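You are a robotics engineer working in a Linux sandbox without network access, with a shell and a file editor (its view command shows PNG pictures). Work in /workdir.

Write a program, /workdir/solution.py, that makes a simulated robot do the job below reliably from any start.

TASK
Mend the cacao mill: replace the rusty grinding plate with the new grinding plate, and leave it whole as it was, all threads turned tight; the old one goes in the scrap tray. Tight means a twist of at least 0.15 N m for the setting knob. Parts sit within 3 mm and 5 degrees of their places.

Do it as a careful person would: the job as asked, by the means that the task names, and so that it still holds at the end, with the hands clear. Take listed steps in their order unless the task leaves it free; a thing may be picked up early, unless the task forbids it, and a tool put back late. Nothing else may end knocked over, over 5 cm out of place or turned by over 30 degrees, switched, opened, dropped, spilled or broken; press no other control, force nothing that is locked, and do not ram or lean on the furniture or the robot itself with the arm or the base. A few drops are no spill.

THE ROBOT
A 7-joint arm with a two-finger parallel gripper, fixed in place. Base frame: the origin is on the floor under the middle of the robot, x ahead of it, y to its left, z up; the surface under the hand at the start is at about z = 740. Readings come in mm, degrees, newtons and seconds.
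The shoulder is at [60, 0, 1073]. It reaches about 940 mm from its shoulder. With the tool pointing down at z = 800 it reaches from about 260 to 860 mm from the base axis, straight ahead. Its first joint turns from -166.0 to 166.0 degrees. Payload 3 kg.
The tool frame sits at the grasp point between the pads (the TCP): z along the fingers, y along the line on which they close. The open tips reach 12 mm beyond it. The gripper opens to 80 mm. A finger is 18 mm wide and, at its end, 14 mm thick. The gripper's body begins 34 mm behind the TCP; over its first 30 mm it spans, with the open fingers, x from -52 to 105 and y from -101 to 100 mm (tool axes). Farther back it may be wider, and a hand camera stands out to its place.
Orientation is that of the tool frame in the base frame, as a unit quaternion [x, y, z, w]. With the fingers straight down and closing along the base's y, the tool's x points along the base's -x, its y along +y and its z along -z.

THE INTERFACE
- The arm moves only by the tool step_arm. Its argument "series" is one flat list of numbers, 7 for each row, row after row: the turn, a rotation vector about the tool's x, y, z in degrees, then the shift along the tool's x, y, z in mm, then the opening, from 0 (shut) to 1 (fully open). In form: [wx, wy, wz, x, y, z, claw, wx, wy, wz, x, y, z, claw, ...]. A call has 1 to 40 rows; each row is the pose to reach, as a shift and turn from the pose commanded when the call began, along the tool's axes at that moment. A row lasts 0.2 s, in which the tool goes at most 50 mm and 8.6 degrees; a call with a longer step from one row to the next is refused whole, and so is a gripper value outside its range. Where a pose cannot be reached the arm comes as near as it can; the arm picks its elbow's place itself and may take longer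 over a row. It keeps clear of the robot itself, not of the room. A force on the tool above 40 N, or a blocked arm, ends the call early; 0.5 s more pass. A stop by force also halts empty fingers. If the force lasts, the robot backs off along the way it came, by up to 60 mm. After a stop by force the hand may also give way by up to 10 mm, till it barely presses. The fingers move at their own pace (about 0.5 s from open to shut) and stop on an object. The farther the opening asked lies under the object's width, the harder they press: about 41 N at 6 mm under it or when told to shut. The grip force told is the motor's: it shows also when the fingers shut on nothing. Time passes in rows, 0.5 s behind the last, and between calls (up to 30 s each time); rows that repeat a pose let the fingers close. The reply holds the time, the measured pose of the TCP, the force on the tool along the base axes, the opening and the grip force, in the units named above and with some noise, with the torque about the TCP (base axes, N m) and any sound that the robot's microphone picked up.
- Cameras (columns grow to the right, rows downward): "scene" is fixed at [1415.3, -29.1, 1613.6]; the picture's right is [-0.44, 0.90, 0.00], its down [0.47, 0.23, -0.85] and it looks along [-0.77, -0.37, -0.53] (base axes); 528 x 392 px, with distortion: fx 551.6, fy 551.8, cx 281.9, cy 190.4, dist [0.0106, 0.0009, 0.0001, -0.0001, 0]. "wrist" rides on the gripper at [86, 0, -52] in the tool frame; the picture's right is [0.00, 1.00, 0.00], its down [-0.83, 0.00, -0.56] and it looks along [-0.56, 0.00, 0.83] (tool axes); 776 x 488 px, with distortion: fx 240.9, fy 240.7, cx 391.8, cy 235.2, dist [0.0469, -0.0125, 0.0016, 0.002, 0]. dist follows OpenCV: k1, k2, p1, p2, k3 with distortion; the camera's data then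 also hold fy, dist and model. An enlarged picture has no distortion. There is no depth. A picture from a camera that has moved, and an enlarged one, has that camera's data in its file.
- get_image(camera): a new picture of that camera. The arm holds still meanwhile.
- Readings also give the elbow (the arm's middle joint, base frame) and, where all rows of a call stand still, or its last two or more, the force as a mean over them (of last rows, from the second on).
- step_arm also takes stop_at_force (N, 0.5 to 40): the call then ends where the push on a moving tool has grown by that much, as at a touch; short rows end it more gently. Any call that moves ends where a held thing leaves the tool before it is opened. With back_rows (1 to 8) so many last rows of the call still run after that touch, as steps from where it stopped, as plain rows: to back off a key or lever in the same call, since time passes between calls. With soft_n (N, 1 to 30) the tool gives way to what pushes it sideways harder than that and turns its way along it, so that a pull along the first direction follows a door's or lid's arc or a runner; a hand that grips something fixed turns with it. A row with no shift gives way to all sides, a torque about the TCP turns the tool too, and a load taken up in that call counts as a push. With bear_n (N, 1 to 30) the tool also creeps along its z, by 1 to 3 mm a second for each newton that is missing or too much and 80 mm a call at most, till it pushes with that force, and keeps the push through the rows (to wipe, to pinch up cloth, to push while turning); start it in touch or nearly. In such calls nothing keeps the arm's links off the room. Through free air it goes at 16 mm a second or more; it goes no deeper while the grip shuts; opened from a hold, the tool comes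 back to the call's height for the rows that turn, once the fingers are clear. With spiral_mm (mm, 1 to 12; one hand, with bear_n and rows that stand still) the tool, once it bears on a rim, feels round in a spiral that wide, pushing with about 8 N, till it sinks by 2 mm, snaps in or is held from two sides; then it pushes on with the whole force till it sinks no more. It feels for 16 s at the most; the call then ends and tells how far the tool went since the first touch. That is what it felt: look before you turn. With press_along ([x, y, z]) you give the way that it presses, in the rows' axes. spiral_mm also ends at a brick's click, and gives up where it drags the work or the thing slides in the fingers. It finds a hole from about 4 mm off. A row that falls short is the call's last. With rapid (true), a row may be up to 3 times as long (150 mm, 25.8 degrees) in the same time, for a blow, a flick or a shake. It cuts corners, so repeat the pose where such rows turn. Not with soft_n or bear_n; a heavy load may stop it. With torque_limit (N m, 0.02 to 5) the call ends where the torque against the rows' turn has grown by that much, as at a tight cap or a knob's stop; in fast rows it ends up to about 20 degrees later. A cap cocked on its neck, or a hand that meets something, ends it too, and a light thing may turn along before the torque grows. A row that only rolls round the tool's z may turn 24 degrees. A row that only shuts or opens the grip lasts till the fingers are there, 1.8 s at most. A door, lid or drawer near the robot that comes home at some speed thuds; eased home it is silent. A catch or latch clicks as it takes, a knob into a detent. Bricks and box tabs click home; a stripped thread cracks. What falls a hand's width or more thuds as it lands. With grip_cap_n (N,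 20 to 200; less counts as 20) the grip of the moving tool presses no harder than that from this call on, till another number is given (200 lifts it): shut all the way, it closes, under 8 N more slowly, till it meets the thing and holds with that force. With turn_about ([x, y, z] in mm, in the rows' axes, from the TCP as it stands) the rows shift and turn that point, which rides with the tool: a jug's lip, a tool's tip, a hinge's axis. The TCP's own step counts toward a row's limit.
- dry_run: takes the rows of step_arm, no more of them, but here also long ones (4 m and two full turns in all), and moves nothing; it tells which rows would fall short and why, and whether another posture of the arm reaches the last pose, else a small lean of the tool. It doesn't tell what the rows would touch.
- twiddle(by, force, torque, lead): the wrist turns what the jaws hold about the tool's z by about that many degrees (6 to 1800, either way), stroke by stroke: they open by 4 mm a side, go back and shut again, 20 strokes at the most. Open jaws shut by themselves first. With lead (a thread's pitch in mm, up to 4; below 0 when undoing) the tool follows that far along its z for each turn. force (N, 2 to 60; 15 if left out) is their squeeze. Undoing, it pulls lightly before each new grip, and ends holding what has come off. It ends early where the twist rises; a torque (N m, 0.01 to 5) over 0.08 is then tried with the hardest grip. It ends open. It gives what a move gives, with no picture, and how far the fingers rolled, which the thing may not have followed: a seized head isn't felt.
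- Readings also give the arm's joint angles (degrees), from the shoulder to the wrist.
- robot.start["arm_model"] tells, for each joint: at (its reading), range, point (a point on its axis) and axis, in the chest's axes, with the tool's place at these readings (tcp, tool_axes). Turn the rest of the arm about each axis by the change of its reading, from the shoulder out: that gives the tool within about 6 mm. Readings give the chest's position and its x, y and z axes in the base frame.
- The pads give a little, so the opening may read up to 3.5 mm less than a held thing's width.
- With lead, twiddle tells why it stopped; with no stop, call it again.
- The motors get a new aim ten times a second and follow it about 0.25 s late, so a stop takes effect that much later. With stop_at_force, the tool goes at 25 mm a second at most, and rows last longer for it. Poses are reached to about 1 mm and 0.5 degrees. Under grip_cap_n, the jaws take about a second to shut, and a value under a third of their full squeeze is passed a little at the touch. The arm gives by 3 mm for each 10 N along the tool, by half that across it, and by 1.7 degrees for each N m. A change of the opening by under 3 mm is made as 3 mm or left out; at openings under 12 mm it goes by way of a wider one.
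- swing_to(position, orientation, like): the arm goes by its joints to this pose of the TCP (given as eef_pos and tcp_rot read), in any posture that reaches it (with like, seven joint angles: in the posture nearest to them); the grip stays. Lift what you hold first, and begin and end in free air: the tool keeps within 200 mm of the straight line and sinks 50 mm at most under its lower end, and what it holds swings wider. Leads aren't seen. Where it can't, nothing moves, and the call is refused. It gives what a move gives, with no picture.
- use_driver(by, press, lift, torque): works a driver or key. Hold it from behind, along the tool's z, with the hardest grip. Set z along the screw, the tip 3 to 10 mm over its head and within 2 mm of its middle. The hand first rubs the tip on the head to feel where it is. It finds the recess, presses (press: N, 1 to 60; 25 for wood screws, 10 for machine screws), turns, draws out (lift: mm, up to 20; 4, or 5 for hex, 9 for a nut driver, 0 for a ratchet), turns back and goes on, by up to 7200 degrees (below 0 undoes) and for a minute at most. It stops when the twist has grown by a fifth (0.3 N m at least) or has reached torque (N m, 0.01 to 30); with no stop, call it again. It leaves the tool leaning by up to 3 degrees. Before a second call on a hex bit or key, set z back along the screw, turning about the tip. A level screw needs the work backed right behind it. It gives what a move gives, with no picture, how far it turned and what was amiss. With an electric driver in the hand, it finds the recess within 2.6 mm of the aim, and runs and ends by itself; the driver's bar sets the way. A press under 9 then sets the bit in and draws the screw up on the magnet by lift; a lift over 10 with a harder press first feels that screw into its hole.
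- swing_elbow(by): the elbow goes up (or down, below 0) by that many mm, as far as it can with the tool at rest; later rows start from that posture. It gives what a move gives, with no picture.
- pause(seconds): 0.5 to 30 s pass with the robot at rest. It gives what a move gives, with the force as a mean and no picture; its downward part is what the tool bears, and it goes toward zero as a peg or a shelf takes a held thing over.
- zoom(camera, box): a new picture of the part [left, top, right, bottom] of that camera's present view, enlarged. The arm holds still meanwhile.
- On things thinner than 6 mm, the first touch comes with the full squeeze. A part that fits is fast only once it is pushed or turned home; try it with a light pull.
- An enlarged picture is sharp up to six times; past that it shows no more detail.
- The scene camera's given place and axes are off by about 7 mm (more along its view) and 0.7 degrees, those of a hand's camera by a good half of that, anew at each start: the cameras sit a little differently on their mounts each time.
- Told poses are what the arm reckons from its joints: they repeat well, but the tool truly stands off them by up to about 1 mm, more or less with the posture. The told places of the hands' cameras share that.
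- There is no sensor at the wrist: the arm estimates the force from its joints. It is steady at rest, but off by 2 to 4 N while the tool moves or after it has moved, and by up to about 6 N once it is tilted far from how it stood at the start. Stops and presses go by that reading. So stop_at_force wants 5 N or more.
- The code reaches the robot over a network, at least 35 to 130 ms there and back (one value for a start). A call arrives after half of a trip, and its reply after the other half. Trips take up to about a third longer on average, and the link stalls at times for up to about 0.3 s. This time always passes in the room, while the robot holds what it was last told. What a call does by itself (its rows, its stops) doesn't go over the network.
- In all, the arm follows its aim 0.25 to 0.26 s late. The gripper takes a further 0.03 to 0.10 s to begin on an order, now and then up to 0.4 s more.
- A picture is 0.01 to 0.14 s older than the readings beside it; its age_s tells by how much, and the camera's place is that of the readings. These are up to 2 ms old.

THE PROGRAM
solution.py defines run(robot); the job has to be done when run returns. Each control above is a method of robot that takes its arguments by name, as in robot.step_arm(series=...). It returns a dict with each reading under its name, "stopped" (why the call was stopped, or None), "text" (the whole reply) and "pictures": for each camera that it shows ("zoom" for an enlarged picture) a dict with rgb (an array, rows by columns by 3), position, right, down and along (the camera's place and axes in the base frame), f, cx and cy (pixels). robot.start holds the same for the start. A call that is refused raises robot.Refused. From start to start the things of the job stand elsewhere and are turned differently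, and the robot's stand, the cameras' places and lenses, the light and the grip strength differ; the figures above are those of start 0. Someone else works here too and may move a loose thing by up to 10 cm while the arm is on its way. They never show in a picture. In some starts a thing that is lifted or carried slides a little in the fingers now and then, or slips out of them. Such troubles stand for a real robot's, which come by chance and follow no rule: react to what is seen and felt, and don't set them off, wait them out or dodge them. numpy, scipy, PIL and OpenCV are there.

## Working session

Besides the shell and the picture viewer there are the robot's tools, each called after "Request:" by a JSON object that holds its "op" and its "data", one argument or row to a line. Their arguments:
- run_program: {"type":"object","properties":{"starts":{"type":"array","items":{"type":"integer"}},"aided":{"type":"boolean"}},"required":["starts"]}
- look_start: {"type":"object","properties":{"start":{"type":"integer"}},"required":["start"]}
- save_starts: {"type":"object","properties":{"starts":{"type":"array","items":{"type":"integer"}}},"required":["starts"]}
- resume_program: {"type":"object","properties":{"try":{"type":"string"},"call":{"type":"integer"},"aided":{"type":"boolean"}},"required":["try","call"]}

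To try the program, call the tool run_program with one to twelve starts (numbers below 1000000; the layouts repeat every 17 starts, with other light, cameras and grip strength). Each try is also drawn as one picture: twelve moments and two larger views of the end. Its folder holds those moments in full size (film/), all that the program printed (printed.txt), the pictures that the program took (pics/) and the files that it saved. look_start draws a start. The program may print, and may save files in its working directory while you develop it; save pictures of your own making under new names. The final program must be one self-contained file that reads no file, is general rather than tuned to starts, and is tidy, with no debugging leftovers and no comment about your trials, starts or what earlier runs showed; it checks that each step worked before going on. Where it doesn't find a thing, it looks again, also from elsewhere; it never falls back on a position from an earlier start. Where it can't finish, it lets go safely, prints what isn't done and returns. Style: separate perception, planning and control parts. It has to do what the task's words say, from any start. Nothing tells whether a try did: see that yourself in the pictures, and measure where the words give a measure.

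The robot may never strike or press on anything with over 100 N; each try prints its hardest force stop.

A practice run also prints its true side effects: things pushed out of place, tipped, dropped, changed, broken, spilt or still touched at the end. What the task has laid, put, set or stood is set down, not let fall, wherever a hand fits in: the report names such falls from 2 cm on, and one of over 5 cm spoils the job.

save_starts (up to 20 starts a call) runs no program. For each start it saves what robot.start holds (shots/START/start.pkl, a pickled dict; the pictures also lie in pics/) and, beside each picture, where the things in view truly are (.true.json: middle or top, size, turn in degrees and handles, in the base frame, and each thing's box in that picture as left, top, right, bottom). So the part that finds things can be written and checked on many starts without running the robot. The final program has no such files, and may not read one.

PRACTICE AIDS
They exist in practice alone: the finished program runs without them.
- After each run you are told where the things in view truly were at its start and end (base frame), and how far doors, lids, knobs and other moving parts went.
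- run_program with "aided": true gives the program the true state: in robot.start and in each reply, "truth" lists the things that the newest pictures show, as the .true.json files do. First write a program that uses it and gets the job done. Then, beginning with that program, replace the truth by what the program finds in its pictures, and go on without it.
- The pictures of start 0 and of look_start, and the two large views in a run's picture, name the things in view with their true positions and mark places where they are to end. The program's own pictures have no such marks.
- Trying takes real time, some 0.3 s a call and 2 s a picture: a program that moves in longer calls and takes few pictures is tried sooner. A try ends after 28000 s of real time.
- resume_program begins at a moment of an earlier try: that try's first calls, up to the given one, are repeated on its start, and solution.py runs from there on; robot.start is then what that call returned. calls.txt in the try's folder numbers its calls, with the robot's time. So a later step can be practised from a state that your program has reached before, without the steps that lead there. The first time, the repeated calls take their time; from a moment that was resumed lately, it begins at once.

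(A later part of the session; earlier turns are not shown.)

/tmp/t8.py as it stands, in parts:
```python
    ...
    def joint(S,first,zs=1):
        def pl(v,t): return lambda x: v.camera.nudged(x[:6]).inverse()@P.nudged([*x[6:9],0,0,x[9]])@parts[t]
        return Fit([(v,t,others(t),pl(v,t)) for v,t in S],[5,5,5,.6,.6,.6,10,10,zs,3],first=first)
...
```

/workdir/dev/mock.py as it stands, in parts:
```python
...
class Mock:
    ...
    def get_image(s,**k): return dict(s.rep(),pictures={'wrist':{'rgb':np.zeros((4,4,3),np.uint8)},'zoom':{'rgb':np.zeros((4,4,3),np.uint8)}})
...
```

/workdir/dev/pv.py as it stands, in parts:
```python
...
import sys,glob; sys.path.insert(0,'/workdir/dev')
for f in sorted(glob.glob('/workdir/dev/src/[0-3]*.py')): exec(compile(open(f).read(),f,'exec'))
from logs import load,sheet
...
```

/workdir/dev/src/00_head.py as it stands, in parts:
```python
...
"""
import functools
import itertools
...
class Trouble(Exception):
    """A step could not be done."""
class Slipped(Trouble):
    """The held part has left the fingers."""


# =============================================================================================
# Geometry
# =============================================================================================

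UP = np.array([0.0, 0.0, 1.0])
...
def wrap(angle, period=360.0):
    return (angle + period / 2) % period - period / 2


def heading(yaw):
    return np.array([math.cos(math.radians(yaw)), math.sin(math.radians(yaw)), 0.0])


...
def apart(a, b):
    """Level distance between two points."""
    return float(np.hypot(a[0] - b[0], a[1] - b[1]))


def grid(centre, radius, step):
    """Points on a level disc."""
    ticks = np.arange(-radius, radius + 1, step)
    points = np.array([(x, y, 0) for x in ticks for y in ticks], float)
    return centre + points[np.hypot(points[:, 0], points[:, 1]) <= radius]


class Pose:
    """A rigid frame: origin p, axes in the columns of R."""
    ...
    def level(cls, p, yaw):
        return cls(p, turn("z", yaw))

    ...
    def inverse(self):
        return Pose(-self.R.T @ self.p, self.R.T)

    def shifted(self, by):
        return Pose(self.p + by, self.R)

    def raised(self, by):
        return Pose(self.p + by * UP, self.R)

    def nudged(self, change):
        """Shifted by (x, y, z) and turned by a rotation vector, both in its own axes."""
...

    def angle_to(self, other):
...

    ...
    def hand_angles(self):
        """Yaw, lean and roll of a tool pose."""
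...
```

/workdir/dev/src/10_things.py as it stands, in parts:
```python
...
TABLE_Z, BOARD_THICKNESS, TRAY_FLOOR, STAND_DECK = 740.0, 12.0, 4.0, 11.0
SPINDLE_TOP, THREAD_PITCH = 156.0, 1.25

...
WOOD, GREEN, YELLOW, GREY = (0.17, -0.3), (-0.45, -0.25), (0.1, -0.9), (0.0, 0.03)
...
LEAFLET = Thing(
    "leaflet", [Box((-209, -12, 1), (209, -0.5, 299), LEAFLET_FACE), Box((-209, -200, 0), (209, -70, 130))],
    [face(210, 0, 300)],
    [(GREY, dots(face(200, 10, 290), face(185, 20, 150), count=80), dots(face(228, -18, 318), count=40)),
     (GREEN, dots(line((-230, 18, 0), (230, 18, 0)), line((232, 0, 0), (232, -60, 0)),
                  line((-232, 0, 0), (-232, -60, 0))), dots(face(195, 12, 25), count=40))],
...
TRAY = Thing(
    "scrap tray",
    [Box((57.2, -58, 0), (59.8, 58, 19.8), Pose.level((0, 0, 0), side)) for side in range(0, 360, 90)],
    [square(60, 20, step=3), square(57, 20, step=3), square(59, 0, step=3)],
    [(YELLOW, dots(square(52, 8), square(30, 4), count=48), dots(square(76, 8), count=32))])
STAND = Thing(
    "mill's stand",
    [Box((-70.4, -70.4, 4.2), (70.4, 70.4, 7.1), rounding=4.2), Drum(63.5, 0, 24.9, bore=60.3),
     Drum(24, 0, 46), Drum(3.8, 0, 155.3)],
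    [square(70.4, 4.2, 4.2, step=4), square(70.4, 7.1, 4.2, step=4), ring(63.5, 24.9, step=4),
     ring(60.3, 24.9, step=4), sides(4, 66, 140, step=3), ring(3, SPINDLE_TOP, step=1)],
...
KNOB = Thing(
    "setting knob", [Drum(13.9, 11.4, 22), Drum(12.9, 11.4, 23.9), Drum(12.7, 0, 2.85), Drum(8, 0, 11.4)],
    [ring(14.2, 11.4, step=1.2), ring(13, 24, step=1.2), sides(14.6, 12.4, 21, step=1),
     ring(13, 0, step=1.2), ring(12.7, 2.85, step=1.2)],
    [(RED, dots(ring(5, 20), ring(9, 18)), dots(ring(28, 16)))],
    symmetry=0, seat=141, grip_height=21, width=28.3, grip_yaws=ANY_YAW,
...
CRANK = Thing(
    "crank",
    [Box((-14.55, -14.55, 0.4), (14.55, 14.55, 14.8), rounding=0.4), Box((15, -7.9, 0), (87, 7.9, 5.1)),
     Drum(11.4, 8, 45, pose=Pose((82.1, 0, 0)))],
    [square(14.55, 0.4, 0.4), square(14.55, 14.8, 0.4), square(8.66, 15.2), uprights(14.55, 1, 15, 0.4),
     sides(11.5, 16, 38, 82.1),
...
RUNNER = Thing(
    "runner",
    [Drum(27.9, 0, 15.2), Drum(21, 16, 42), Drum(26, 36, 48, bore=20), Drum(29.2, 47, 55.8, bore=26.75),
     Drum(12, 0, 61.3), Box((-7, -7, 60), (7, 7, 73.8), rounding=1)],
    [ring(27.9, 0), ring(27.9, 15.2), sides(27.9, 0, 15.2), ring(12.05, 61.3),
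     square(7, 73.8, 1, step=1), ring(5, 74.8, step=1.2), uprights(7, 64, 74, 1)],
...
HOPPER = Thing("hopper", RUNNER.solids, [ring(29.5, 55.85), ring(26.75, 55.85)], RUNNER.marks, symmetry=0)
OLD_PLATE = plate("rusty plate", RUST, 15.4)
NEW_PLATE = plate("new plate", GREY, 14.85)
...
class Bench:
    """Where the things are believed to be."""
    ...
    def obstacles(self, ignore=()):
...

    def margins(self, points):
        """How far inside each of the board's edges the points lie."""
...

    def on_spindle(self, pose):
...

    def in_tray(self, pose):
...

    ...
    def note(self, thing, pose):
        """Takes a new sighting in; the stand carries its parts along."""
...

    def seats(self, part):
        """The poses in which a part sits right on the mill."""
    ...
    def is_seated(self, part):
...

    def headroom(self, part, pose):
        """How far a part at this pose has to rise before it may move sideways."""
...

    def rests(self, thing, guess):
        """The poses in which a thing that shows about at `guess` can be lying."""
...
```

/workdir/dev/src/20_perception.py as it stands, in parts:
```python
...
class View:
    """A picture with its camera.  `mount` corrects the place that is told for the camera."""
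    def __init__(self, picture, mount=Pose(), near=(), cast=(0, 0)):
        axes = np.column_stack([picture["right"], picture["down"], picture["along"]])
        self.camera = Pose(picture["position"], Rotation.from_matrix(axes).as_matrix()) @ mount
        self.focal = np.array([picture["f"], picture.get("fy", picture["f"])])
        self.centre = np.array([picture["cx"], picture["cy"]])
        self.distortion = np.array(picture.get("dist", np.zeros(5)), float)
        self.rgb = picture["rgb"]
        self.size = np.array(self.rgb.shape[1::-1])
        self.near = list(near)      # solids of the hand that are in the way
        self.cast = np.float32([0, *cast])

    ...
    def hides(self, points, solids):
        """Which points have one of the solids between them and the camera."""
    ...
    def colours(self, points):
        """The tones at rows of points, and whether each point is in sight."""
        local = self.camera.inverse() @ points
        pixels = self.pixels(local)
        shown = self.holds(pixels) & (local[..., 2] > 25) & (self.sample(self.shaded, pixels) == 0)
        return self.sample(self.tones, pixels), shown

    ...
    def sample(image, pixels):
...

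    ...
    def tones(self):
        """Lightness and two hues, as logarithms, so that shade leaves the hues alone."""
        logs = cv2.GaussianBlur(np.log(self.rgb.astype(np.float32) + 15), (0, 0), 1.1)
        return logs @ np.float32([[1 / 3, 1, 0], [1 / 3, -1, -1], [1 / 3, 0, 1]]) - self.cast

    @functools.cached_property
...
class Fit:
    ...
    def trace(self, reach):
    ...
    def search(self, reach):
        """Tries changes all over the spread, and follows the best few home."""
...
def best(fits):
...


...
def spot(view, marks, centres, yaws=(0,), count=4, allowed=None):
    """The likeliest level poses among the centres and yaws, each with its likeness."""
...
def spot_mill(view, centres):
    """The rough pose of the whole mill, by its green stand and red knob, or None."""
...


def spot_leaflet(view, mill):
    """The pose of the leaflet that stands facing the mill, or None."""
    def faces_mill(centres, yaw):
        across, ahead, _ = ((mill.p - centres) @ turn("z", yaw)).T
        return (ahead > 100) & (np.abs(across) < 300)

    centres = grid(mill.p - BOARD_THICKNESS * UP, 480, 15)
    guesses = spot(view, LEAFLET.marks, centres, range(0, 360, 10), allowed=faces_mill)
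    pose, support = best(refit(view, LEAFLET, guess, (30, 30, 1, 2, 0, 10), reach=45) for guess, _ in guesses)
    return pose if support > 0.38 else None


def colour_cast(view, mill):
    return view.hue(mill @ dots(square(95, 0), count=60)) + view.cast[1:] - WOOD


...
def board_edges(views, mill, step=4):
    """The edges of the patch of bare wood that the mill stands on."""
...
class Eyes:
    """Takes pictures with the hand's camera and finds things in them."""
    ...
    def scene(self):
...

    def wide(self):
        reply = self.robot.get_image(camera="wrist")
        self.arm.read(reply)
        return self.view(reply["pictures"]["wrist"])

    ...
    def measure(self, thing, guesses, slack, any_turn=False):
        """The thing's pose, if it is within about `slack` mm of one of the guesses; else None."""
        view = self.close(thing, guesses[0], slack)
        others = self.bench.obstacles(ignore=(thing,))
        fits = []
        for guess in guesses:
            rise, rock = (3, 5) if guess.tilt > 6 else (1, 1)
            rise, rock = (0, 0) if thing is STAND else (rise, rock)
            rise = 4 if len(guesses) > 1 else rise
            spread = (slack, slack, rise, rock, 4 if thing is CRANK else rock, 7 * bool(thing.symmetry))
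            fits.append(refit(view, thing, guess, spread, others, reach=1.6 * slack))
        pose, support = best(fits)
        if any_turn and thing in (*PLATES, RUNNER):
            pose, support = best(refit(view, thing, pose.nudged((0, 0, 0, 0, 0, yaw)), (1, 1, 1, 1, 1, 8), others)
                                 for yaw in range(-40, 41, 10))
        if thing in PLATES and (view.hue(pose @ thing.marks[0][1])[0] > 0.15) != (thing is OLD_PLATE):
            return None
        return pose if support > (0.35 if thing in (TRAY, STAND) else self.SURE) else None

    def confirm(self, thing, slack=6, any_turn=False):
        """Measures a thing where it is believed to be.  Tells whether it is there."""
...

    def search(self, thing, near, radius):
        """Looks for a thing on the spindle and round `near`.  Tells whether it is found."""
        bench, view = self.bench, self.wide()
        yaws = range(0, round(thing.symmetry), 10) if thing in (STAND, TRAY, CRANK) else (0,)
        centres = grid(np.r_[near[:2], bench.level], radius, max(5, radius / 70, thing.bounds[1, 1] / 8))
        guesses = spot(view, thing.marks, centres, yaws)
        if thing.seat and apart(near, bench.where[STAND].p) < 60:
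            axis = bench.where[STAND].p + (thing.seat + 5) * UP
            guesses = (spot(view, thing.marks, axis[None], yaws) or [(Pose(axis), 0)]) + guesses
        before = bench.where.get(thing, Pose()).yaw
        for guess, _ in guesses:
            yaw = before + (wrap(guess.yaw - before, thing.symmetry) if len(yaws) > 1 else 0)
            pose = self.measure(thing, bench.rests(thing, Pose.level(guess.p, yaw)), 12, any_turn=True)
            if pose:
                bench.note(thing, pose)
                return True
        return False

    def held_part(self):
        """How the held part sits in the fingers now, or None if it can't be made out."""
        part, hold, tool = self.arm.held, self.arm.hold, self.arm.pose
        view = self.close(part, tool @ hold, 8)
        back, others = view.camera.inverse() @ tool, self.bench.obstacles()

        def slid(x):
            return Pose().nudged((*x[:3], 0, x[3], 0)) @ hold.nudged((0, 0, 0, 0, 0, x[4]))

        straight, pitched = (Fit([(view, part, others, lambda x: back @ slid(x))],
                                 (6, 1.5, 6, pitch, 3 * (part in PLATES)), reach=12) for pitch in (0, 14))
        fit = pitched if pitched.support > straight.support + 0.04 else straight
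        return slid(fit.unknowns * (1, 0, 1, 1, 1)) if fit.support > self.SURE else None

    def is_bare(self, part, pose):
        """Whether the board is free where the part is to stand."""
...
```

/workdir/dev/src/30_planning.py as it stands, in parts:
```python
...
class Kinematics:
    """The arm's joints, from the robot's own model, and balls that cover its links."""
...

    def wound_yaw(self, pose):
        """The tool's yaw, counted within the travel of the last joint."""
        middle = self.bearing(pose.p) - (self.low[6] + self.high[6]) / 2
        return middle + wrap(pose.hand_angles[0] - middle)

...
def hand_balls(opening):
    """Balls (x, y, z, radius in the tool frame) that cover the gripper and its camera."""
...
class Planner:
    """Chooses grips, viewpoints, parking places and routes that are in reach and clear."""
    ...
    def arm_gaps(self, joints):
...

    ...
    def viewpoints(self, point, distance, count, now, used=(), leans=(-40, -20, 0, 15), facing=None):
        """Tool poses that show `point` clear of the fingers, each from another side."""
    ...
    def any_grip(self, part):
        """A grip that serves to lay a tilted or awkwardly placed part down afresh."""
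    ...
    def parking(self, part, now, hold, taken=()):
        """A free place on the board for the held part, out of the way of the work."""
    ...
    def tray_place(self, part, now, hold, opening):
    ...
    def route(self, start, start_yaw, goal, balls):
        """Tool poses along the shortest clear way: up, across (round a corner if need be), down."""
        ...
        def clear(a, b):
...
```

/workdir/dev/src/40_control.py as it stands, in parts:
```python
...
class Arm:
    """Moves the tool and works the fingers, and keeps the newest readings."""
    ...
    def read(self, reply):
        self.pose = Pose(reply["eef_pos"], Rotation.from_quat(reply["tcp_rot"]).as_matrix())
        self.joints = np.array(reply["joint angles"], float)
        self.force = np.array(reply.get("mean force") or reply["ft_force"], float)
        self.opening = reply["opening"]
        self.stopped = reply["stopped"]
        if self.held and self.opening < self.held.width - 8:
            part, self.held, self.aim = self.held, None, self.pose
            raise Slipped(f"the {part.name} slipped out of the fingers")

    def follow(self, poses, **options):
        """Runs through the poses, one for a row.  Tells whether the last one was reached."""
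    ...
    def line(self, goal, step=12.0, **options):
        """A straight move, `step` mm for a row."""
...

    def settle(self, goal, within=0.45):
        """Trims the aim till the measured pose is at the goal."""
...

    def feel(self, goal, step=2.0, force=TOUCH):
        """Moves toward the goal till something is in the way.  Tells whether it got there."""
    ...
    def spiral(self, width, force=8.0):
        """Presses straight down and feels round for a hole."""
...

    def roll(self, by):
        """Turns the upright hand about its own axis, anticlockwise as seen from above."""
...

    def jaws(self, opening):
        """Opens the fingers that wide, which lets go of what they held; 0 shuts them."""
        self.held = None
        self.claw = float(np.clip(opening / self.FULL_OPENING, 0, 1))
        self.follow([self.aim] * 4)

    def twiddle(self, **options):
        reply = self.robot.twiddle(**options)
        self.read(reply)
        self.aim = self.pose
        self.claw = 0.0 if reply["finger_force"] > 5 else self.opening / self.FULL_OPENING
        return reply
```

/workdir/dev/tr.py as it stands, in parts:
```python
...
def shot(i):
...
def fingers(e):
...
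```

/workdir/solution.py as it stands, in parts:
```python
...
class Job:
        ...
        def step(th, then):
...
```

```bash
cd /workdir; cat > dev/src/50_task.py <<'E'
# =============================================================================================
# The job
# =============================================================================================

class Job:
    """Takes the mill apart and puts it together again, checking each step."""

    TRIES = 8
    KNOB_TORQUE = 0.3
    TRAY_OPENING = 66.0

    def __init__(self, robot):
        self.robot, self.bench, self.arm = robot, Bench(), Arm(robot)
        self.kinematics = Kinematics(robot.start)
        self.planner = Planner(self.kinematics, self.bench)
        self.eyes = Eyes(robot, self.arm, self.bench)
        self.lost = None
        self.steps = [
            ("find the mill, the tray and the new plate", self.survey),
            ("unscrew the setting knob", lambda: self.take_off(KNOB)),
            ("take off the crank", lambda: self.take_off(CRANK)),
            ("take off the runner and hopper", lambda: self.take_off(RUNNER)),
            ("put the rusty plate in the scrap tray", self.scrap),
            ("fit the new plate", lambda: self.put_on(NEW_PLATE)),
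            ("fit the runner and hopper", lambda: self.put_on(RUNNER)),
            ("fit the crank", lambda: self.put_on(CRANK)),
            ("screw the setting knob tight", self.screw_on),
            ("see that the rusty plate is still in the tray", self.review),
        ]

    def mend(self):
        while self.steps:
            self.persist(self.steps[0][1])
            print("Done:", self.steps.pop(0)[0])

    def persist(self, step):
        """Takes a step up again, from what is then seen, after a slip or another setback."""
        for _ in range(self.TRIES):
            try:
                if self.lost:
                    self.find(self.lost)
                    self.lost = None
                return step()
            except Trouble as trouble:
                print("Setback:", trouble)
                if isinstance(trouble, Slipped):
                    self.lost = trouble.part
                    below = Pose.level(trouble.pose.p, trouble.pose.yaw)
                    self.bench.note(self.lost, self.bench.rests(self.lost, below)[0])
                self.back_off()
        raise Trouble("too many setbacks")

    def give_up(self):
        """Sets down what is held and takes the hand clear."""
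        for action in (self.park, self.let_go):
            with contextlib.suppress(Trouble, self.robot.Refused):
                if self.arm.held:
                    action()
        with contextlib.suppress(Trouble, self.robot.Refused):
            self.back_off()

    # --- The steps ---

    def survey(self):
        bench, eyes = self.bench, self.eyes
        eyes.mount = Pose()
        self.sight_mill()
        self.overlook()
        view = eyes.wide()
        mill = spot_mill(view, grid(bench.where[STAND].p, 200, 6))
        if mill is None:
            raise Trouble("the mill is not where it seemed to be")
        self.note_mill(view, mill)
        eyes.cast = view.cast
        eyes.confirm(STAND, slack=12)
        views = self.calibrate()
        self.overlook()
        views.append(eyes.wide())
        self.note_mill(views[-1], bench.where[STAND])
        bench.board = board_edges(views, bench.where[STAND])
        self.find(CRANK)
        bench.crank_turn = bench.where[CRANK].yaw - bench.where[STAND].yaw
        bench.note(RUNNER, bench.seats(RUNNER)[0])
        self.find(TRAY)
        self.find(NEW_PLATE)

    def take_off(self, part):
        self.fetch(part)
        self.park()

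    def scrap(self):
        arm, bench = self.arm, self.bench
        if self.is_scrapped():
            return
        self.fetch(OLD_PLATE)
        for _ in range(4):
            tray = bench.where[TRAY]
            place = self.planner.tray_place(OLD_PLATE, arm.pose, arm.hold, self.TRAY_OPENING)
            if place is None:
                self.park()
                raise Trouble("the tray is out of reach with this grip")
            self.carry(place)
            self.keep_track(TRAY, slack=12)
            if apart(tray.p, bench.where[TRAY].p) < 8 and tray.angle_to(bench.where[TRAY]) < 8:
                self.set_down(place.shifted(bench.where[TRAY].p - tray.p), self.TRAY_OPENING)
                break
        if not self.is_scrapped():
            raise Trouble("the rusty plate does not lie in the tray")

    def is_scrapped(self):
        at = self.bench.where.get(OLD_PLATE)
        return at is not None and self.bench.in_tray(at) and at.tilt < 8

    def put_on(self, part):
        bench = self.bench
        if part not in bench.where or not bench.is_seated(part):
            self.fetch(part, bench.seats(part))
            self.release(self.insert(part))
        if not bench.is_seated(part):
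            raise Trouble(f"the {part.name} does not sit in its place")
        if part is RUNNER and not self.eyes.measure(HOPPER, [bench.where[RUNNER]], 6):
            raise Trouble("the hopper is not on the runner")

    def screw_on(self):
        arm, bench = self.arm, self.bench
        self.fetch(KNOB, bench.seats(KNOB))
        at = self.insert(KNOB)
        arm.jaws(KNOB.opening)
        bench.note(KNOB, at)
        tight = self.turn_knob(1, torque=self.KNOB_TORQUE)
        self.release(bench.where[KNOB])
        if not (tight and bench.is_seated(KNOB)):
            raise Trouble("the setting knob did not screw home")

    def review(self):
        if not self.arm.held:
            self.overlook()
            self.keep_track(TRAY, slack=12)
            self.keep_track(OLD_PLATE)
        self.scrap()
        self.overlook()

    # --- Looking ---

    def sight_mill(self):
        """Finds the mill roughly: with the fixed camera, or else with the hand looking about."""
        centres = grid(self.bench.level * UP, 1000, 12)
        bearing = self.kinematics.bearing(self.arm.pose.p)
        for swing in (None, 0, 45, -45, 90, -90):
            if swing:
                ahead = np.clip(bearing + swing, -140, 140)
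                self.travel(Pose.hand(520 * heading(ahead) + (self.bench.level + 430) * UP, ahead, -20))
            view = self.eyes.scene() if swing is None else self.eyes.wide()
            mill = spot_mill(view, centres)
            if mill:
                return self.note_mill(view, mill)
        raise Trouble("the mill is not in sight")

    def note_mill(self, view, mill):
        """Notes the mill with all its parts, and the leaflet beside it, as one picture shows them."""
        bench = self.bench
        view.cast = colour_cast(view, mill)
        bench.note(STAND, mill)
        crank, _ = best(spot(view, CRANK.marks, grid(mill.p + CRANK.seat * UP, 10, 5), range(0, 360, 5)))
        bench.crank_turn = crank.yaw - mill.yaw if crank else 0.0
        bench.where.pop(RUNNER, None)
        for part in (OLD_PLATE, RUNNER, CRANK, KNOB):
            bench.note(part, bench.seats(part)[0])
        leaflet = spot_leaflet(view, mill, bench.where.get(LEAFLET))
        if leaflet:
            bench.note(LEAFLET, leaflet)

    def overlook(self):
        """Goes to where the whole board is in sight."""
        leaflet = self.bench.where.get(LEAFLET)
        self.travel(*self.planner.viewpoints(self.bench.where[STAND].p, 430, 1, self.arm.pose,
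                                             leans=(-20, -10, 0), facing=leaflet and leaflet.yaw - 90))

    def calibrate(self):
        """Finds how the hand's camera truly sits.  Gives the wide views taken on the way."""
        bench, eyes = self.bench, self.eyes
        close, wide = [], []
        for pose in self.planner.viewpoints(bench.where[STAND].p, 270, 4, self.arm.pose):
            self.travel(pose)
            wide.append(eyes.wide())
            close.append(eyes.close(STAND, bench.where[STAND], 10))
        mount, stand, support = calibrate(close, bench.where[STAND], bench.obstacles(ignore=(STAND,)))
        if support < 0.5:
            raise Trouble("the views of the mill's stand don't agree")
        eyes.mount, bench.level = mount, stand.p[2]
        bench.note(STAND, stand)
        for view in wide:
            view.camera = view.camera @ mount
        return wide

    def keep_track(self, thing, **options):
        if not self.eyes.confirm(thing, **options):
            self.find(thing)

    def find(self, thing):
        """Looks for a thing where it was last, then all over the board: from here and elsewhere."""
        bench = self.bench
        everywhere = (bench.where[STAND].p, 560)
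        looks = [(*everywhere, None)]
        if thing in bench.where:
            near = (np.r_[bench.where[thing].p[:2], bench.level], 170)
            looks = [(*near, None), (*near, 260), (*near, 260)]
        used = []
        for centre, radius, distance in looks + [(*everywhere, 430)] * 3:
            if distance:
                used += self.planner.viewpoints(centre, distance, 1, self.arm.pose, used)
                self.travel(used[-1])
            if self.eyes.search(thing, centre, radius):
                return
        raise Trouble(f"the {thing.name} is not to be found")

    # --- Moving about ---

    @property
    def hand_yaw(self):
        """The hand's yaw, counted along the last joint's travel."""
        about = self.kinematics.bearing(self.arm.pose.p) - self.arm.joints[6]
        return about + wrap(self.arm.aim.hand_angles[0] - about)

    def travel(self, goal):
        arm = self.arm
        balls = hand_balls(max(arm.opening, arm.claw * arm.FULL_OPENING))
        if arm.held:
            load = np.array(arm.held.balls, float)
            balls = np.vstack([balls, np.c_[arm.hold @ load[:, :3], load[:, 3]]])
        if not arm.follow(self.planner.route(arm.aim, self.hand_yaw, goal, balls) + [goal]):
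            raise Trouble(f"the arm did not get through ({arm.stopped or 'it fell short'})")

    def carry(self, place):
        """Brings the held part over a place."""
        self.travel((place @ self.arm.hold.inverse()).raised(self.bench.headroom(self.arm.held, place)))

    def back_off(self):
        """Takes the hand straight up, clear of the spindle and of what lies on the board."""
        arm, bench = self.arm, self.bench
        if not arm.held:
            arm.jaws(max(arm.opening, 66))
        lowest = (arm.pose @ arm.hold).p[2] if arm.held else arm.pose.p[2] - 15
        near_mill = STAND in bench.where and apart(arm.pose.p, bench.where[STAND].p) < 70
        rise = bench.level + (SPINDLE_TOP + 25 if near_mill else 60) - lowest
        with contextlib.suppress(Slipped):
            arm.line(arm.aim.raised(max(rise, 0)), 8)

    # --- Handling the parts ---

    def fetch(self, part, seats=()):
        """Gets a part into the fingers; with `seats`, in a grip that lets it go onto one."""
        for _ in range(8):
            if self.arm.held:
                return
            at_mill = seats or self.bench.on_spindle(self.bench.where[part])
            grip = self.planner.grip(part, self.arm.pose, seats) if at_mill else None
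            if self.approach(part, grip or self.planner.any_grip(part)):
                self.lift(part)
                if seats and not grip:
                    self.park()
        raise Trouble(f"the {part.name} could not be taken")

    def approach(self, part, grip):
        """Brings the open fingers round a part.  Tells whether it was where it was thought to be."""
        arm, bench = self.arm, self.bench
        above = grip.raised(bench.headroom(part, bench.where[part]))
        arm.claw = part.opening / arm.FULL_OPENING
        self.travel(above)
        for first_look in (True, False):
            before = bench.where[part]
            seen = self.eyes.confirm(part, any_turn=first_look)
            now = bench.where[part]
            if not seen or np.linalg.norm(now.p - before.p) > 5 or now.angle_to(before) > 8:
                arm.line(above)
                if not seen and bench.on_spindle(before):
                    self.keep_track(STAND)
                if not seen:
                    self.find(part)
                return False
            yaw, lean, _ = grip.hand_angles
            middle = (0, 0, part.grip_height)
            grip = Pose.hand(grip.p + now @ middle - before @ middle, yaw + wrap(now.yaw - before.yaw), lean)
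            if first_look:
                arm.line(grip.raised(25))
                if not arm.feel(grip, 3) and arm.pose.p[2] > grip.p[2] + 3:
                    raise Trouble(f"something keeps the fingers from the {part.name}")
            arm.settle(grip)
        return True

    def lift(self, part):
        """Shuts the fingers on a part, unscrews it if need be, and raises it clear."""
        arm, bench = self.arm, self.bench
        at = bench.where[part]
        hold = arm.aim.inverse() @ at
        if part is KNOB and bench.on_spindle(at):
            if not self.turn_knob(-1):
                raise Trouble("the setting knob does not come off")
            at = arm.pose @ hold
        arm.shut()
        if abs(arm.opening - part.width) > 4.5:
            self.lost = part
            raise Trouble(f"the fingers did not get hold of the {part.name}")
        arm.held, arm.hold = part, hold
        del bench.where[part]
        arm.line(arm.aim.raised(bench.headroom(part, at)), 7)
        self.check_hold()

    def check_hold(self):
        """Looks how the part sits in the fingers.  Tells whether that could be seen."""
        hold = self.eyes.held_part()
        self.arm.hold = hold or self.arm.hold
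        return hold is not None

    def turn_knob(self, way, **options):
        """Screws the knob on (1) or off (-1), a turn at a time, centring on it before each."""
        arm, bench = self.arm, self.bench
        yaw = self.kinematics.middle_yaw(bench.where[KNOB].p) + 85 * way
        for _ in range(14):
            arm.jaws(KNOB.opening)
            arm.line(Pose.hand(bench.where[KNOB] @ (0, 0, KNOB.grip_height), self.hand_yaw))
            arm.roll(yaw - self.hand_yaw)
            if not self.eyes.confirm(KNOB):
                self.lost = KNOB
                raise Trouble("the setting knob is out of sight")
            arm.settle(Pose.hand(bench.where[KNOB] @ (0, 0, KNOB.grip_height), yaw))
            before = arm.pose.p[2]
            why = arm.twiddle(by=360 * way, lead=THREAD_PITCH * way, force=30, **options)
            bench.note(KNOB, bench.where[KNOB].raised(arm.pose.p[2] - before))
            if ("torque asked" if way > 0 else "come off") in why:
                return True
        return False

    def park(self):
        """Stands the held part on a free spot of the board."""
        arm, taken = self.arm, []
        for _ in range(4):
            taken.append(self.planner.parking(arm.held, arm.pose, arm.hold, taken))
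            self.carry(taken[-1])
            if self.eyes.is_bare(arm.held, taken[-1]):
                return self.set_down(taken[-1])
        raise Trouble(f"no free place for the {arm.held.name}")

    def set_down(self, place, opening=None):
        """Lowers the held part till it touches, and lets go."""
        arm = self.arm
        seen = self.check_hold()
        hand = place @ arm.hold.inverse()
        arm.line(hand.raised(10 if seen else 35))
        if arm.feel(hand.raised(-16)) or arm.pose.p[2] - hand.p[2] > (6 if seen else 30):
            raise Trouble(f"the {arm.held.name} did not touch down where it should")
        self.release(place, opening)

    def let_go(self):
        """Lowers the held part onto whatever is under it."""
        self.arm.feel(self.arm.aim.raised(self.bench.level - 20 - self.arm.pose.p[2]), 4)
        self.arm.jaws(self.arm.held.opening)

    def release(self, place, opening=None):
        """Lets go of the part that stands at `place`, rises, and looks at it."""
        arm, bench = self.arm, self.bench
        part = arm.held or KNOB
        arm.jaws(opening or part.opening - 4)
        bench.note(part, place)
        arm.line(arm.aim.raised(bench.headroom(part, place)))
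        self.lost = part
        self.keep_track(part, any_turn=True)
        self.lost = None

    def insert(self, part):
        """Threads the held part onto the spindle, down to its seat.  Gives its pose there."""
        arm, bench = self.arm, self.bench
        stop = KNOB_THREAD if part is KNOB else 0
        for twist in (0, 0, 4, -4):
            seat = self.aim_at_spindle(part).nudged((0, 0, 0, 0, 0, twist))
            hand = seat @ arm.hold.inverse()
            arm.settle(hand.raised(bench.level + SPINDLE_TOP + 3 - seat.p[2]))
            arm.feel(hand.raised(stop - 5), 2.5)
            for _ in range(3):
                if arm.pose.p[2] - hand.p[2] > stop + 2:
                    arm.spiral(3)
            if arm.pose.p[2] - hand.p[2] <= stop + 2:
                return seat.raised(stop)
            self.back_off()
        self.park()
        raise Trouble(f"the {part.name} does not go onto its seat")

    def aim_at_spindle(self, part):
        """Brings the held part over the spindle and looks at both.  Gives the seat to go for."""
        arm, bench = self.arm, self.bench
        seat = self.planner.seat(part, arm.pose, arm.hold)
        for _ in range(4):
            if seat is None:
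                break
            self.carry(seat)
            stand, over = bench.where[STAND], arm.pose
            self.keep_track(STAND)
            if apart(stand.p, bench.where[STAND].p) < 1.0 and stand.angle_to(bench.where[STAND]) < 1.0:
                bench.note(STAND, stand)
            if not self.check_hold():
                break
            seat = self.planner.seat(part, arm.pose, arm.hold)
            hand = seat and seat @ arm.hold.inverse()
            if hand and apart(hand.p, arm.pose.p) < 8 and hand.angle_to(arm.pose) < 6:
                return seat
        self.park()
        raise Trouble(f"the {part.name} needs a new grip")


def run(robot):
    job = Job(robot)
    try:
        job.mend()
    except (Trouble, robot.Refused) as trouble:
        print("Stopped:", trouble)
        job.give_up()
        print("Not done:", "; ".join(name for name, _ in job.steps))
E
python - <<'E'
import re
def sub(f,a,b,n=1):
    p='/workdir/dev/src/'+f; s=open(p).read(); assert a in s,(f,a); open(p,'w').write(s.replace(a,b) if n==0 else s.replace(a,b,n))
sub('00_head.py','import functools','import contextlib\nimport functools')
sub('00_head.py','''    """The held part has left the fingers."""
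''','''    """The held part has left the fingers."""

    def __init__(self, part, pose):
        super().__init__(f"the {part.name} slipped out of the fingers")
        self.part, self.pose = part, pose
''')
sub('40_control.py','raise Slipped(f"the {part.name} slipped out of the fingers")','raise Slipped(part, self.pose @ self.hold)')
sub('40_control.py','''        """Opens the fingers that wide, which lets go of what they held; 0 shuts them."""
        self.held = None
''','''        """Opens the fingers that wide, which lets go of what they held."""
        self.held = None
''')
sub('40_control.py','''    def twiddle(self, **options):
''','''    def shut(self):
        self.claw = 0.0
        self.follow([self.aim] * 4)

    def twiddle(self, **options):
        """Turns what is between the fingers, stroke by stroke.  Tells why it ended early."""
''')
sub('40_control.py','        return reply\n','        return self.stopped or ""\n')
sub('10_things.py','SPINDLE_TOP, THREAD_PITCH = 156.0, 1.25','SPINDLE_TOP, KNOB_THREAD, THREAD_PITCH = 156.0, 7.5, 1.25')
sub('30_planning.py','''    def wound_yaw(self, pose):
        """The tool's yaw, counted within the travel of the last joint."""
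        middle = self.bearing(pose.p) - (self.low[6] + self.high[6]) / 2
''','''    def middle_yaw(self, point):
        """The tool's yaw at a point, with the last joint in the middle of its travel."""
        return self.bearing(point) - (self.low[6] + self.high[6]) / 2

    def wound_yaw(self, pose):
        """The tool's yaw, counted within the travel of the last joint."""
        middle = self.middle_yaw(pose.p)
''')
sub('20_perception.py',"self.cast = np.float32([0, *cast])","self.cast = cast            # the camera's tint, to be taken off the hues")
sub('20_perception.py',"[1 / 3, 0, 1]]) - self.cast\n","[1 / 3, 0, 1]])\n")
sub('20_perception.py',"return self.sample(self.tones, pixels), shown","return self.sample(self.tones, pixels) - np.float32([0, *self.cast]), shown")
sub('20_perception.py',"+ view.cast[1:] - WOOD","+ view.cast - WOOD")
sub('20_perception.py','''def spot_leaflet(view, mill):
    """The pose of the leaflet that stands facing the mill, or None."""''','''def spot_leaflet(view, mill, before=None):
    """The pose of the leaflet that stands facing the mill, or None."""''')
sub('20_perception.py','''    guesses = spot(view, LEAFLET.marks, centres, range(0, 360, 10), allowed=faces_mill)
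''','''    guesses = spot(view, LEAFLET.marks, centres, range(0, 360, 10), allowed=faces_mill)
    guesses += [(Pose.level(before.p, before.yaw), 0)] if before else []
''')
sub('20_perception.py','''            rise, rock = (3, 5) if guess.tilt > 6 else (1, 1)
            rise, rock = (0, 0) if thing is STAND else (rise, rock)
            rise = 4 if len(guesses) > 1 else rise
''','''            rock = 5 if guess.tilt > 8 else 0
            rise = 0 if thing is STAND else 4 if rock or len(guesses) > 1 else 1
''')
sub('20_perception.py',"(1, 1, 1, 1, 1, 8), others)","(1, 1, 1, 0, 0, 8), others)")
sub('20_perception.py','''        guesses = spot(view, thing.marks, centres, yaws)
''','''        centres = centres[bench.margins(centres).min(axis=1) > -120]
        others = bench.obstacles(ignore=(thing, *bench.mill) if thing is STAND else (thing,))
        guesses = [guess for guess, _ in spot(view, thing.marks, centres, yaws, count=12)
                   if not view.hides(guess.p[None] + 15 * UP, others)[0]][:4]
''')
sub('20_perception.py',"guesses = (spot(view, thing.marks, axis[None], yaws) or [(Pose(axis), 0)]) + guesses","guesses.insert(0, best(spot(view, thing.marks, axis[None], yaws))[0] or Pose(axis))")
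sub('20_perception.py',"for guess, _ in guesses:\n            yaw = before","for guess in guesses:\n            yaw = before")
sub('20_perception.py',"others = self.bench.obstacles(ignore=(thing,))\n        fits","others = self.bench.obstacles(ignore=(RUNNER if thing is HOPPER else thing,))\n        fits")
sub('50_task.py',"stand, over = bench.where[STAND], arm.pose","stand = bench.where[STAND]")
E
cat > dev/hook.py <<'E'


# ---- development hook: logs only ----
import pickle, time, traceback, sys
np.set_printoptions(suppress=True, precision=1, linewidth=200)
TN = {KNOB: 'setting knob', CRANK: 'mill crank', RUNNER: 'mill runner', OLD_PLATE: 'rusty grinding plate', NEW_PLATE: 'grinding plate', TRAY: 'scrap tray', STAND: 'cacao mill stand'}
TC = {KNOB: (0, 0, 12), CRANK: (39.5, 0, 23), RUNNER: (0, 0, 37.5), OLD_PLATE: (0, 0, 8), NEW_PLATE: (0, 0, 8), TRAY: (0, 0, 10), STAND: (0, 0, 78)}
_T = {}; _t = [0]; _LOG = []; _sup = [0]; _job = []; _F = open('trace.txt', 'w')
def _p(*a): print('%6.1f' % _t[0], *a, file=_F, flush=True)
def _err(th, P):
    t = _T.get(TN.get(th))
    if P is None: return 'NONE' + (' true %s yaw %s tilt %s' % (t['centre'], t['yaw'], t['tilt']) if t else '')
    if not t: return '%s yaw %.0f tilt %.0f' % (P.p, P.yaw, P.tilt)
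    return 'err %s yaw %.1f tilt %.0f/%.0f' % (P @ TC[th] - t['centre'], wrap(P.yaw - t['yaw'], th.symmetry or 1e-9), P.tilt, t['tilt'])
def _wrap(cls, name, after=None, before=None):
    f = getattr(cls, name)
    def g(s, *a, **k):
        if before: before(s, *a, **k)
        r = f(s, *a, **k)
        if after: after(s, r, *a, **k)
        return r
    setattr(cls, name, g)
def _read(s, rep):
    _t[0] = rep['t']
    for t in rep.get('truth', []): _T[t['name']] = t
    extra = [l for l in rep.get('text', '').split('\n') if any(w in l for w in ('sound', 'heard', 'leant', 'blocked', 'thud', 'crack'))]
    if (rep['stopped'] and 'as much as was asked' not in rep['stopped']) or extra: _p('   !!', rep['stopped'], extra, rep['eef_pos'], rep['ft_force'], rep['joint angles'])
_wrap(Arm, 'read', before=_read)
def _view(s, r, picture, **k):
    pic = dict(picture); pic['rgb'] = cv2.imencode('.png', pic['rgb'][:, :, ::-1])[1]
    _LOG.append(dict(tag='t%.0f' % _t[0], pic=pic, truth=dict(_T), p=s.arm.pose.p, R=s.arm.pose.R, opening=s.arm.opening, mount=(s.mount.p, s.mount.R), cast=s.cast,
                     where={t.name: (P.p, P.R) for t, P in s.bench.where.items()}, held=s.arm.held and (s.arm.held.name, s.arm.hold.p, s.arm.hold.R), board=s.bench.board, level=s.bench.level))
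_wrap(Eyes, 'view', _view)
_wrap(Fit, '__init__', lambda s, r, *a, **k: _sup.append(s.support))
def _s(): m = max(_sup); _sup[:] = [0]; return 'sup %.2f #%d' % (m, len(_LOG) - 1)
_wrap(Eyes, 'measure', lambda s, r, th, *a, **k: _p('  measure', th.name, _err(th, r), _s()), lambda *a, **k: _s())
_wrap(Eyes, 'held_part', lambda s, r: _p('  held', s.arm.held.name, _err(s.arm.held, r and s.arm.pose @ r), r and ('slid', r @ (0, 0, 15) - s.arm.hold @ (0, 0, 15), round(r.angle_to(s.arm.hold), 1)), _s()), lambda *a, **k: _s())
_wrap(Eyes, 'is_bare', lambda s, r, *a: r or _p('  NOT BARE', _s()))
_wrap(Arm, 'twiddle', lambda s, r, **k: _p('  twiddle', k['by'], r, s.pose.p, s.force, s.joints.round()))
_wrap(Arm, 'spiral', lambda s, r, *a: _p('  spiral', s.pose.p))
_wrap(Arm, 'shut', lambda s, r: _p('  shut', s.opening, s.force))
_wrap(Arm, 'feel', lambda s, r, g, *a: _p('  feel', r, s.pose.p - g.p, s.force))
_wrap(Job, 'travel', lambda s, r, g: _p('  at', s.arm.pose.p, s.arm.pose.hand_angles.round(), 'q', s.arm.joints.round(), 'gap %d' % s.planner.arm_gaps(s.arm.joints[None])[0]))
_wrap(Job, 'calibrate', lambda s, r: _p('calibrated', s.eyes.mount.p, Rotation.from_matrix(s.eyes.mount.R).as_rotvec(degrees=True), _err(STAND, s.bench.where[STAND]), s.bench.level, _sup[-1]))
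_wrap(Job, 'note_mill', lambda s, r, v, m: _p('mill', m.p, round(m.yaw), 'crank', round(s.bench.crank_turn), 'leaflet', LEAFLET in s.bench.where and (s.bench.where[LEAFLET].p, round(s.bench.where[LEAFLET].yaw)), np.array(v.cast) * 100))
for _n in ('find', 'fetch', 'insert', 'park', 'back_off'): _wrap(Job, _n, before=lambda s, *a, _n=_n, **k: _p(_n.upper(), getattr(a[0], 'name', '') if a else ''))
_wrap(Trouble, '__init__', lambda s, r, *a: _p('TROUBLE', a))
_run = run
def run(robot):
    try: _run(robot)
    except Exception: traceback.print_exc(file=sys.stdout)
    _p('END', time.process_time()); pickle.dump(_LOG, open('log.pkl', 'wb'))
E
cat > dev/build.sh <<'E'
cd /workdir; cat dev/src/*.py > solution.py; [ "$1" = dev ] && cat dev/hook.py >> solution.py; python -c "import solution" ; rm -f trace.txt; wc -l solution.py
E
sh dev/build.sh dev; python -m pyflakes solution.py 2>&1 | head
cat > /tmp/t1.py <<'E'
import sys; sys.path.insert(0,'/workdir/dev')
from tr import *
for i in range(17):
    s,T=shot(i); m=T['mill runner']; M=Pose.level(m['centre'][:2]+[752],m['yaw']); v=View(s['pictures']['scene'])
    P=spot_mill(v,grid(752*UP,1000,12)); v.cast=colour_cast(v,P); L=spot_leaflet(v,P)
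    print(i,v.cast,L and ((M.inverse()@L.p).round(),round(wrap(L.yaw-M.yaw-180))))
E
python /tmp/t1.py
```

```text
1695 solution.py
python3.13: No module named pyflakes
0 [ 0.01 -0.03] (array([ 82., 275., -12.]), 0)
1 [-0.01  0.01] (array([107., 200., -12.]), 1)
2 [ 0.04 -0.05] (array([ 19., 192., -12.]), 7)
3 [0.01 0.03] (array([115., 175., -12.]), 0)
4 [-0.    0.01] (array([ 25., 251., -12.]), -2)
5 [ 0.02 -0.02] (array([ 43., 232., -12.]), 7)
6 [-0.04  0.  ] (array([-20., 219., -12.]), 7)
7 [ 0.02 -0.02] (array([121., 200., -12.]), 7)
8 [ 0.03 -0.03] (array([-16., 217., -11.]), 8)
9 [ 0.03 -0.03] (array([-50., 152., -10.]), -2)
10 [-0.  0.] (array([103., 272., -12.]), 8)
11 [ 0.03 -0.01] (array([ -2., 231., -11.]), -11)
12 [-0.03  0.01] (array([ 72., 221., -11.]), -11)
13 [-0.03  0.02] (array([-55., 257., -12.]), 2)
14 [-0.03  0.05] (array([119., 190., -10.]), 4)
15 [ 0.04 -0.03] (array([ 51., 192., -11.]), -5)
16 [-0.03  0.01] (array([114., 177., -12.]), 12)
```

Request:
{"op": "run_program", "data": {
  "starts": [32],
  "aided": true
}}

```text
start 32: the program ran to its end; ended at 10 s after 3 calls; force stops 0; side effects: none; picture: runs/013_start32/film.png
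truly, at the start (base frame, mm): grinding plate middle [570.0, -486.0, 760.0], turned 84.0 degrees; mill runner middle [705.0, -467.0, 851.0], turned -180.0 degrees; copper hopper middle [705.0, -467.0, 850.0], turned -180.0 degrees; mill crank middle [665.0, -467.0, 898.0], turned -180.0 degrees; setting knob middle [705.0, -467.0, 905.0], turned -180.0 degrees; rusty grinding plate middle [705.0, -467.0, 806.0], turned -180.0 degrees; scrap top [425.0, -427.0, 756.0], turned -180.0 degrees; scrap tray middle [425.0, -427.0, 762.0], turned -180.0 degrees; folded teal t-shirt middle [132.0, -413.0, 771.0], turned -179.0 degrees; folded white t-shirt middle [135.0, -411.0, 750.0], turned 179.0 degrees; yellow t-shirt middle [149.0, -660.0, 768.0], its own corners (two of the hem, then the upper outer ends) [[167.0, -597.0, 742.0], [80.0, -626.0, 742.0], [53.0, -656.0, 741.0], [232.0, -616.0, 741.0]], the middle of its top edge [128.0, -760.0, 742.0], 20% lying open
truly, at the end (base frame, mm): grinding plate middle [570.0, -486.0, 760.0], turned 84.0 degrees; mill runner middle [705.0, -467.0, 851.0], turned -180.0 degrees; copper hopper middle [705.0, -467.0, 850.0], turned -180.0 degrees; mill crank middle [665.0, -467.0, 898.0], turned -180.0 degrees; setting knob middle [705.0, -467.0, 905.0], turned -180.0 degrees; rusty grinding plate middle [705.0, -467.0, 806.0], turned -180.0 degrees; scrap top [425.0, -427.0, 756.0], turned -180.0 degrees; cacao mill stand middle [705.0, -467.0, 830.0], turned -180.0 degrees; cacao mill work board middle [705.0, -427.0, 746.0], turned -180.0 degrees; leaflet middle [652.0, -743.0, 873.0], turned 175.0 degrees; scrap tray middle [425.0, -427.0, 762.0], turned -180.0 degrees
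Traceback (most recent call last):
  File "solution.py", line 1693, in run
    try: _run(robot)
         ~~~~^^^^^^^
  File "solution.py", line 1639, in run
    job.mend()
    ~~~~~~~~^^
  File "solution.py", line 1259, in mend
    self.persist(self.steps[0][1])
    ~~~~~~~~~~~~^^^^^^^^^^^^^^^^^^
  File "solution.py", line 1269, in persist
    return step()
  File "solution.py", line 1295, in survey
    view = eyes.wide()
  File "solution.py", line 728, in wide
    self.arm.read(reply)
    ~~~~~~~~~~~~~^^^^^^^
  File "solution.py", line 1661, in g
    if before: before(s, *a, **k)
               ~~~~~~^^^^^^^^^^^^
  File "solution.py", line 1667, in _read
    _t[0] = rep['t']
            ~~~^^^^^
KeyError: 't'
```

```bash
cd /workdir; python - <<'E'
def sub(f,a,b,n=1):
    p='/workdir/dev/'+f; s=open(p).read(); assert a in s,(f,a); open(p,'w').write(s.replace(a,b) if n==0 else s.replace(a,b,n))
sub('src/20_perception.py','''        reply = self.robot.get_image(camera="wrist")
        self.arm.read(reply)
        return self.view(reply["pictures"]["wrist"])''','''        return self.view(self.robot.get_image(camera="wrist")["pictures"]["wrist"])''')
sub('src/20_perception.py','''        self.arm.read(reply)
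''','')
sub('src/20_perception.py',"back, others = view.camera.inverse() @ tool, self.bench.obstacles()","back, others = (self.told @ self.mount).inverse(), self.bench.obstacles()")
sub('hook.py','''    try: _run(robot)
''','''    class R:
        Refused = robot.Refused; start = robot.start
        def __getattr__(s, n):
            def f(**k):
                r = getattr(robot, n)(**k)
                for t in r.get('truth', []): _T[t['name']] = t
                return r
            return f
    try: _run(R())
''')
E
sh dev/build.sh dev; wc -l dev/src/*; grep -c "" dev/hook.py; grep -n "^class \|^def " solution.py | awk -F: '{print $2}' | sort | uniq -d
```

```text
1700 solution.py
  122 dev/src/00_head.py
  286 dev/src/10_things.py
  400 dev/src/20_perception.py
  306 dev/src/30_planning.py
  109 dev/src/40_control.py
  417 dev/src/50_task.py
 1640 total
60
def run(robot)
```

Request:
{"op": "run_program", "data": {
  "starts": [32],
  "aided": true
}}

```text
start 32: the program ran to its end; ended at 533 s after 242 calls; force stops 0; side effects: none; picture: runs/014_start32/film.png
truly, at the start (base frame, mm): grinding plate middle [570.0, -486.0, 760.0], turned 84.0 degrees; mill runner middle [705.0, -467.0, 851.0], turned -180.0 degrees; copper hopper middle [705.0, -467.0, 850.0], turned -180.0 degrees; mill crank middle [665.0, -467.0, 898.0], turned -180.0 degrees; setting knob middle [705.0, -467.0, 905.0], turned -180.0 degrees; rusty grinding plate middle [705.0, -467.0, 806.0], turned -180.0 degrees; scrap top [425.0, -427.0, 756.0], turned -180.0 degrees; scrap tray middle [425.0, -427.0, 762.0], turned -180.0 degrees; folded teal t-shirt middle [132.0, -413.0, 771.0], turned -179.0 degrees; folded white t-shirt middle [135.0, -411.0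, 750.0], turned 179.0 degrees; yellow t-shirt middle [149.0, -660.0, 768.0], its own corners (two of the hem, then the upper outer ends) [[167.0, -597.0, 742.0], [80.0, -626.0, 742.0], [53.0, -656.0, 741.0], [232.0, -616.0, 741.0]], the middle of its top edge [128.0, -760.0, 742.0], 20% lying open
truly, at the end (base frame, mm): grinding plate middle [570.0, -486.0, 760.0], turned 84.0 degrees; mill runner middle [705.0, -467.0, 851.0], turned -180.0 degrees; copper hopper middle [705.0, -467.0, 850.0], turned -180.0 degrees; mill crank middle [426.0, -547.0, 775.0], turned -180.0 degrees; setting knob middle [584.0, -328.0, 764.0], turned 43.0 degrees; rusty grinding plate middle [705.0, -467.0, 806.0], turned -180.0 degrees; scrap top [425.0, -427.0, 756.0], turned -180.0 degrees; scrap tray middle [425.0, -427.0, 762.0], turned -180.0 degrees; cacao mill stand middle [705.0, -467.0, 830.0], turned -180.0 degrees; leaflet middle [652.0, -743.0, 873.0], turned 175.0 degrees; cacao mill work board middle [705.0, -427.0, 746.0], turned -180.0 degrees; yellow t-shirt middle [149.0, -660.0, 768.0], its own corners (two of the hem, then the upper outer ends) [[167.0, -597.0, 742.0], [80.0, -626.0, 742.0], [53.0, -656.0, 741.0], [232.0, -616.0, 741.0]], the middle of its top edge [128.0, -760.0, 742.0], 20% lying open; folded teal t-shirt middle [132.0, -413.0, 771.0], turned -179.0 degrees; folded white t-shirt middle [135.0, -411.0, 750.0], turned 179.0 degrees
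Done: find the mill, the tray and the new plate
Done: unscrew the setting knob
Setback: no free place for the crank
Setback: no free place for the crank
Setback: no free place for the crank
Setback: no free place for the crank
Setback: no free place for the crank
Setback: no free place for the crank
Setback: no free place for the crank
Setback: no free place for the crank
Stopped: too many setbacks
Not done: take off the crank; take off the runner and hopper; put the rusty plate in the scrap tray; fit the new plate; fit the runner and hopper; fit the crank; screw the setting knob tight; see that the rusty plate is still in the tray
```

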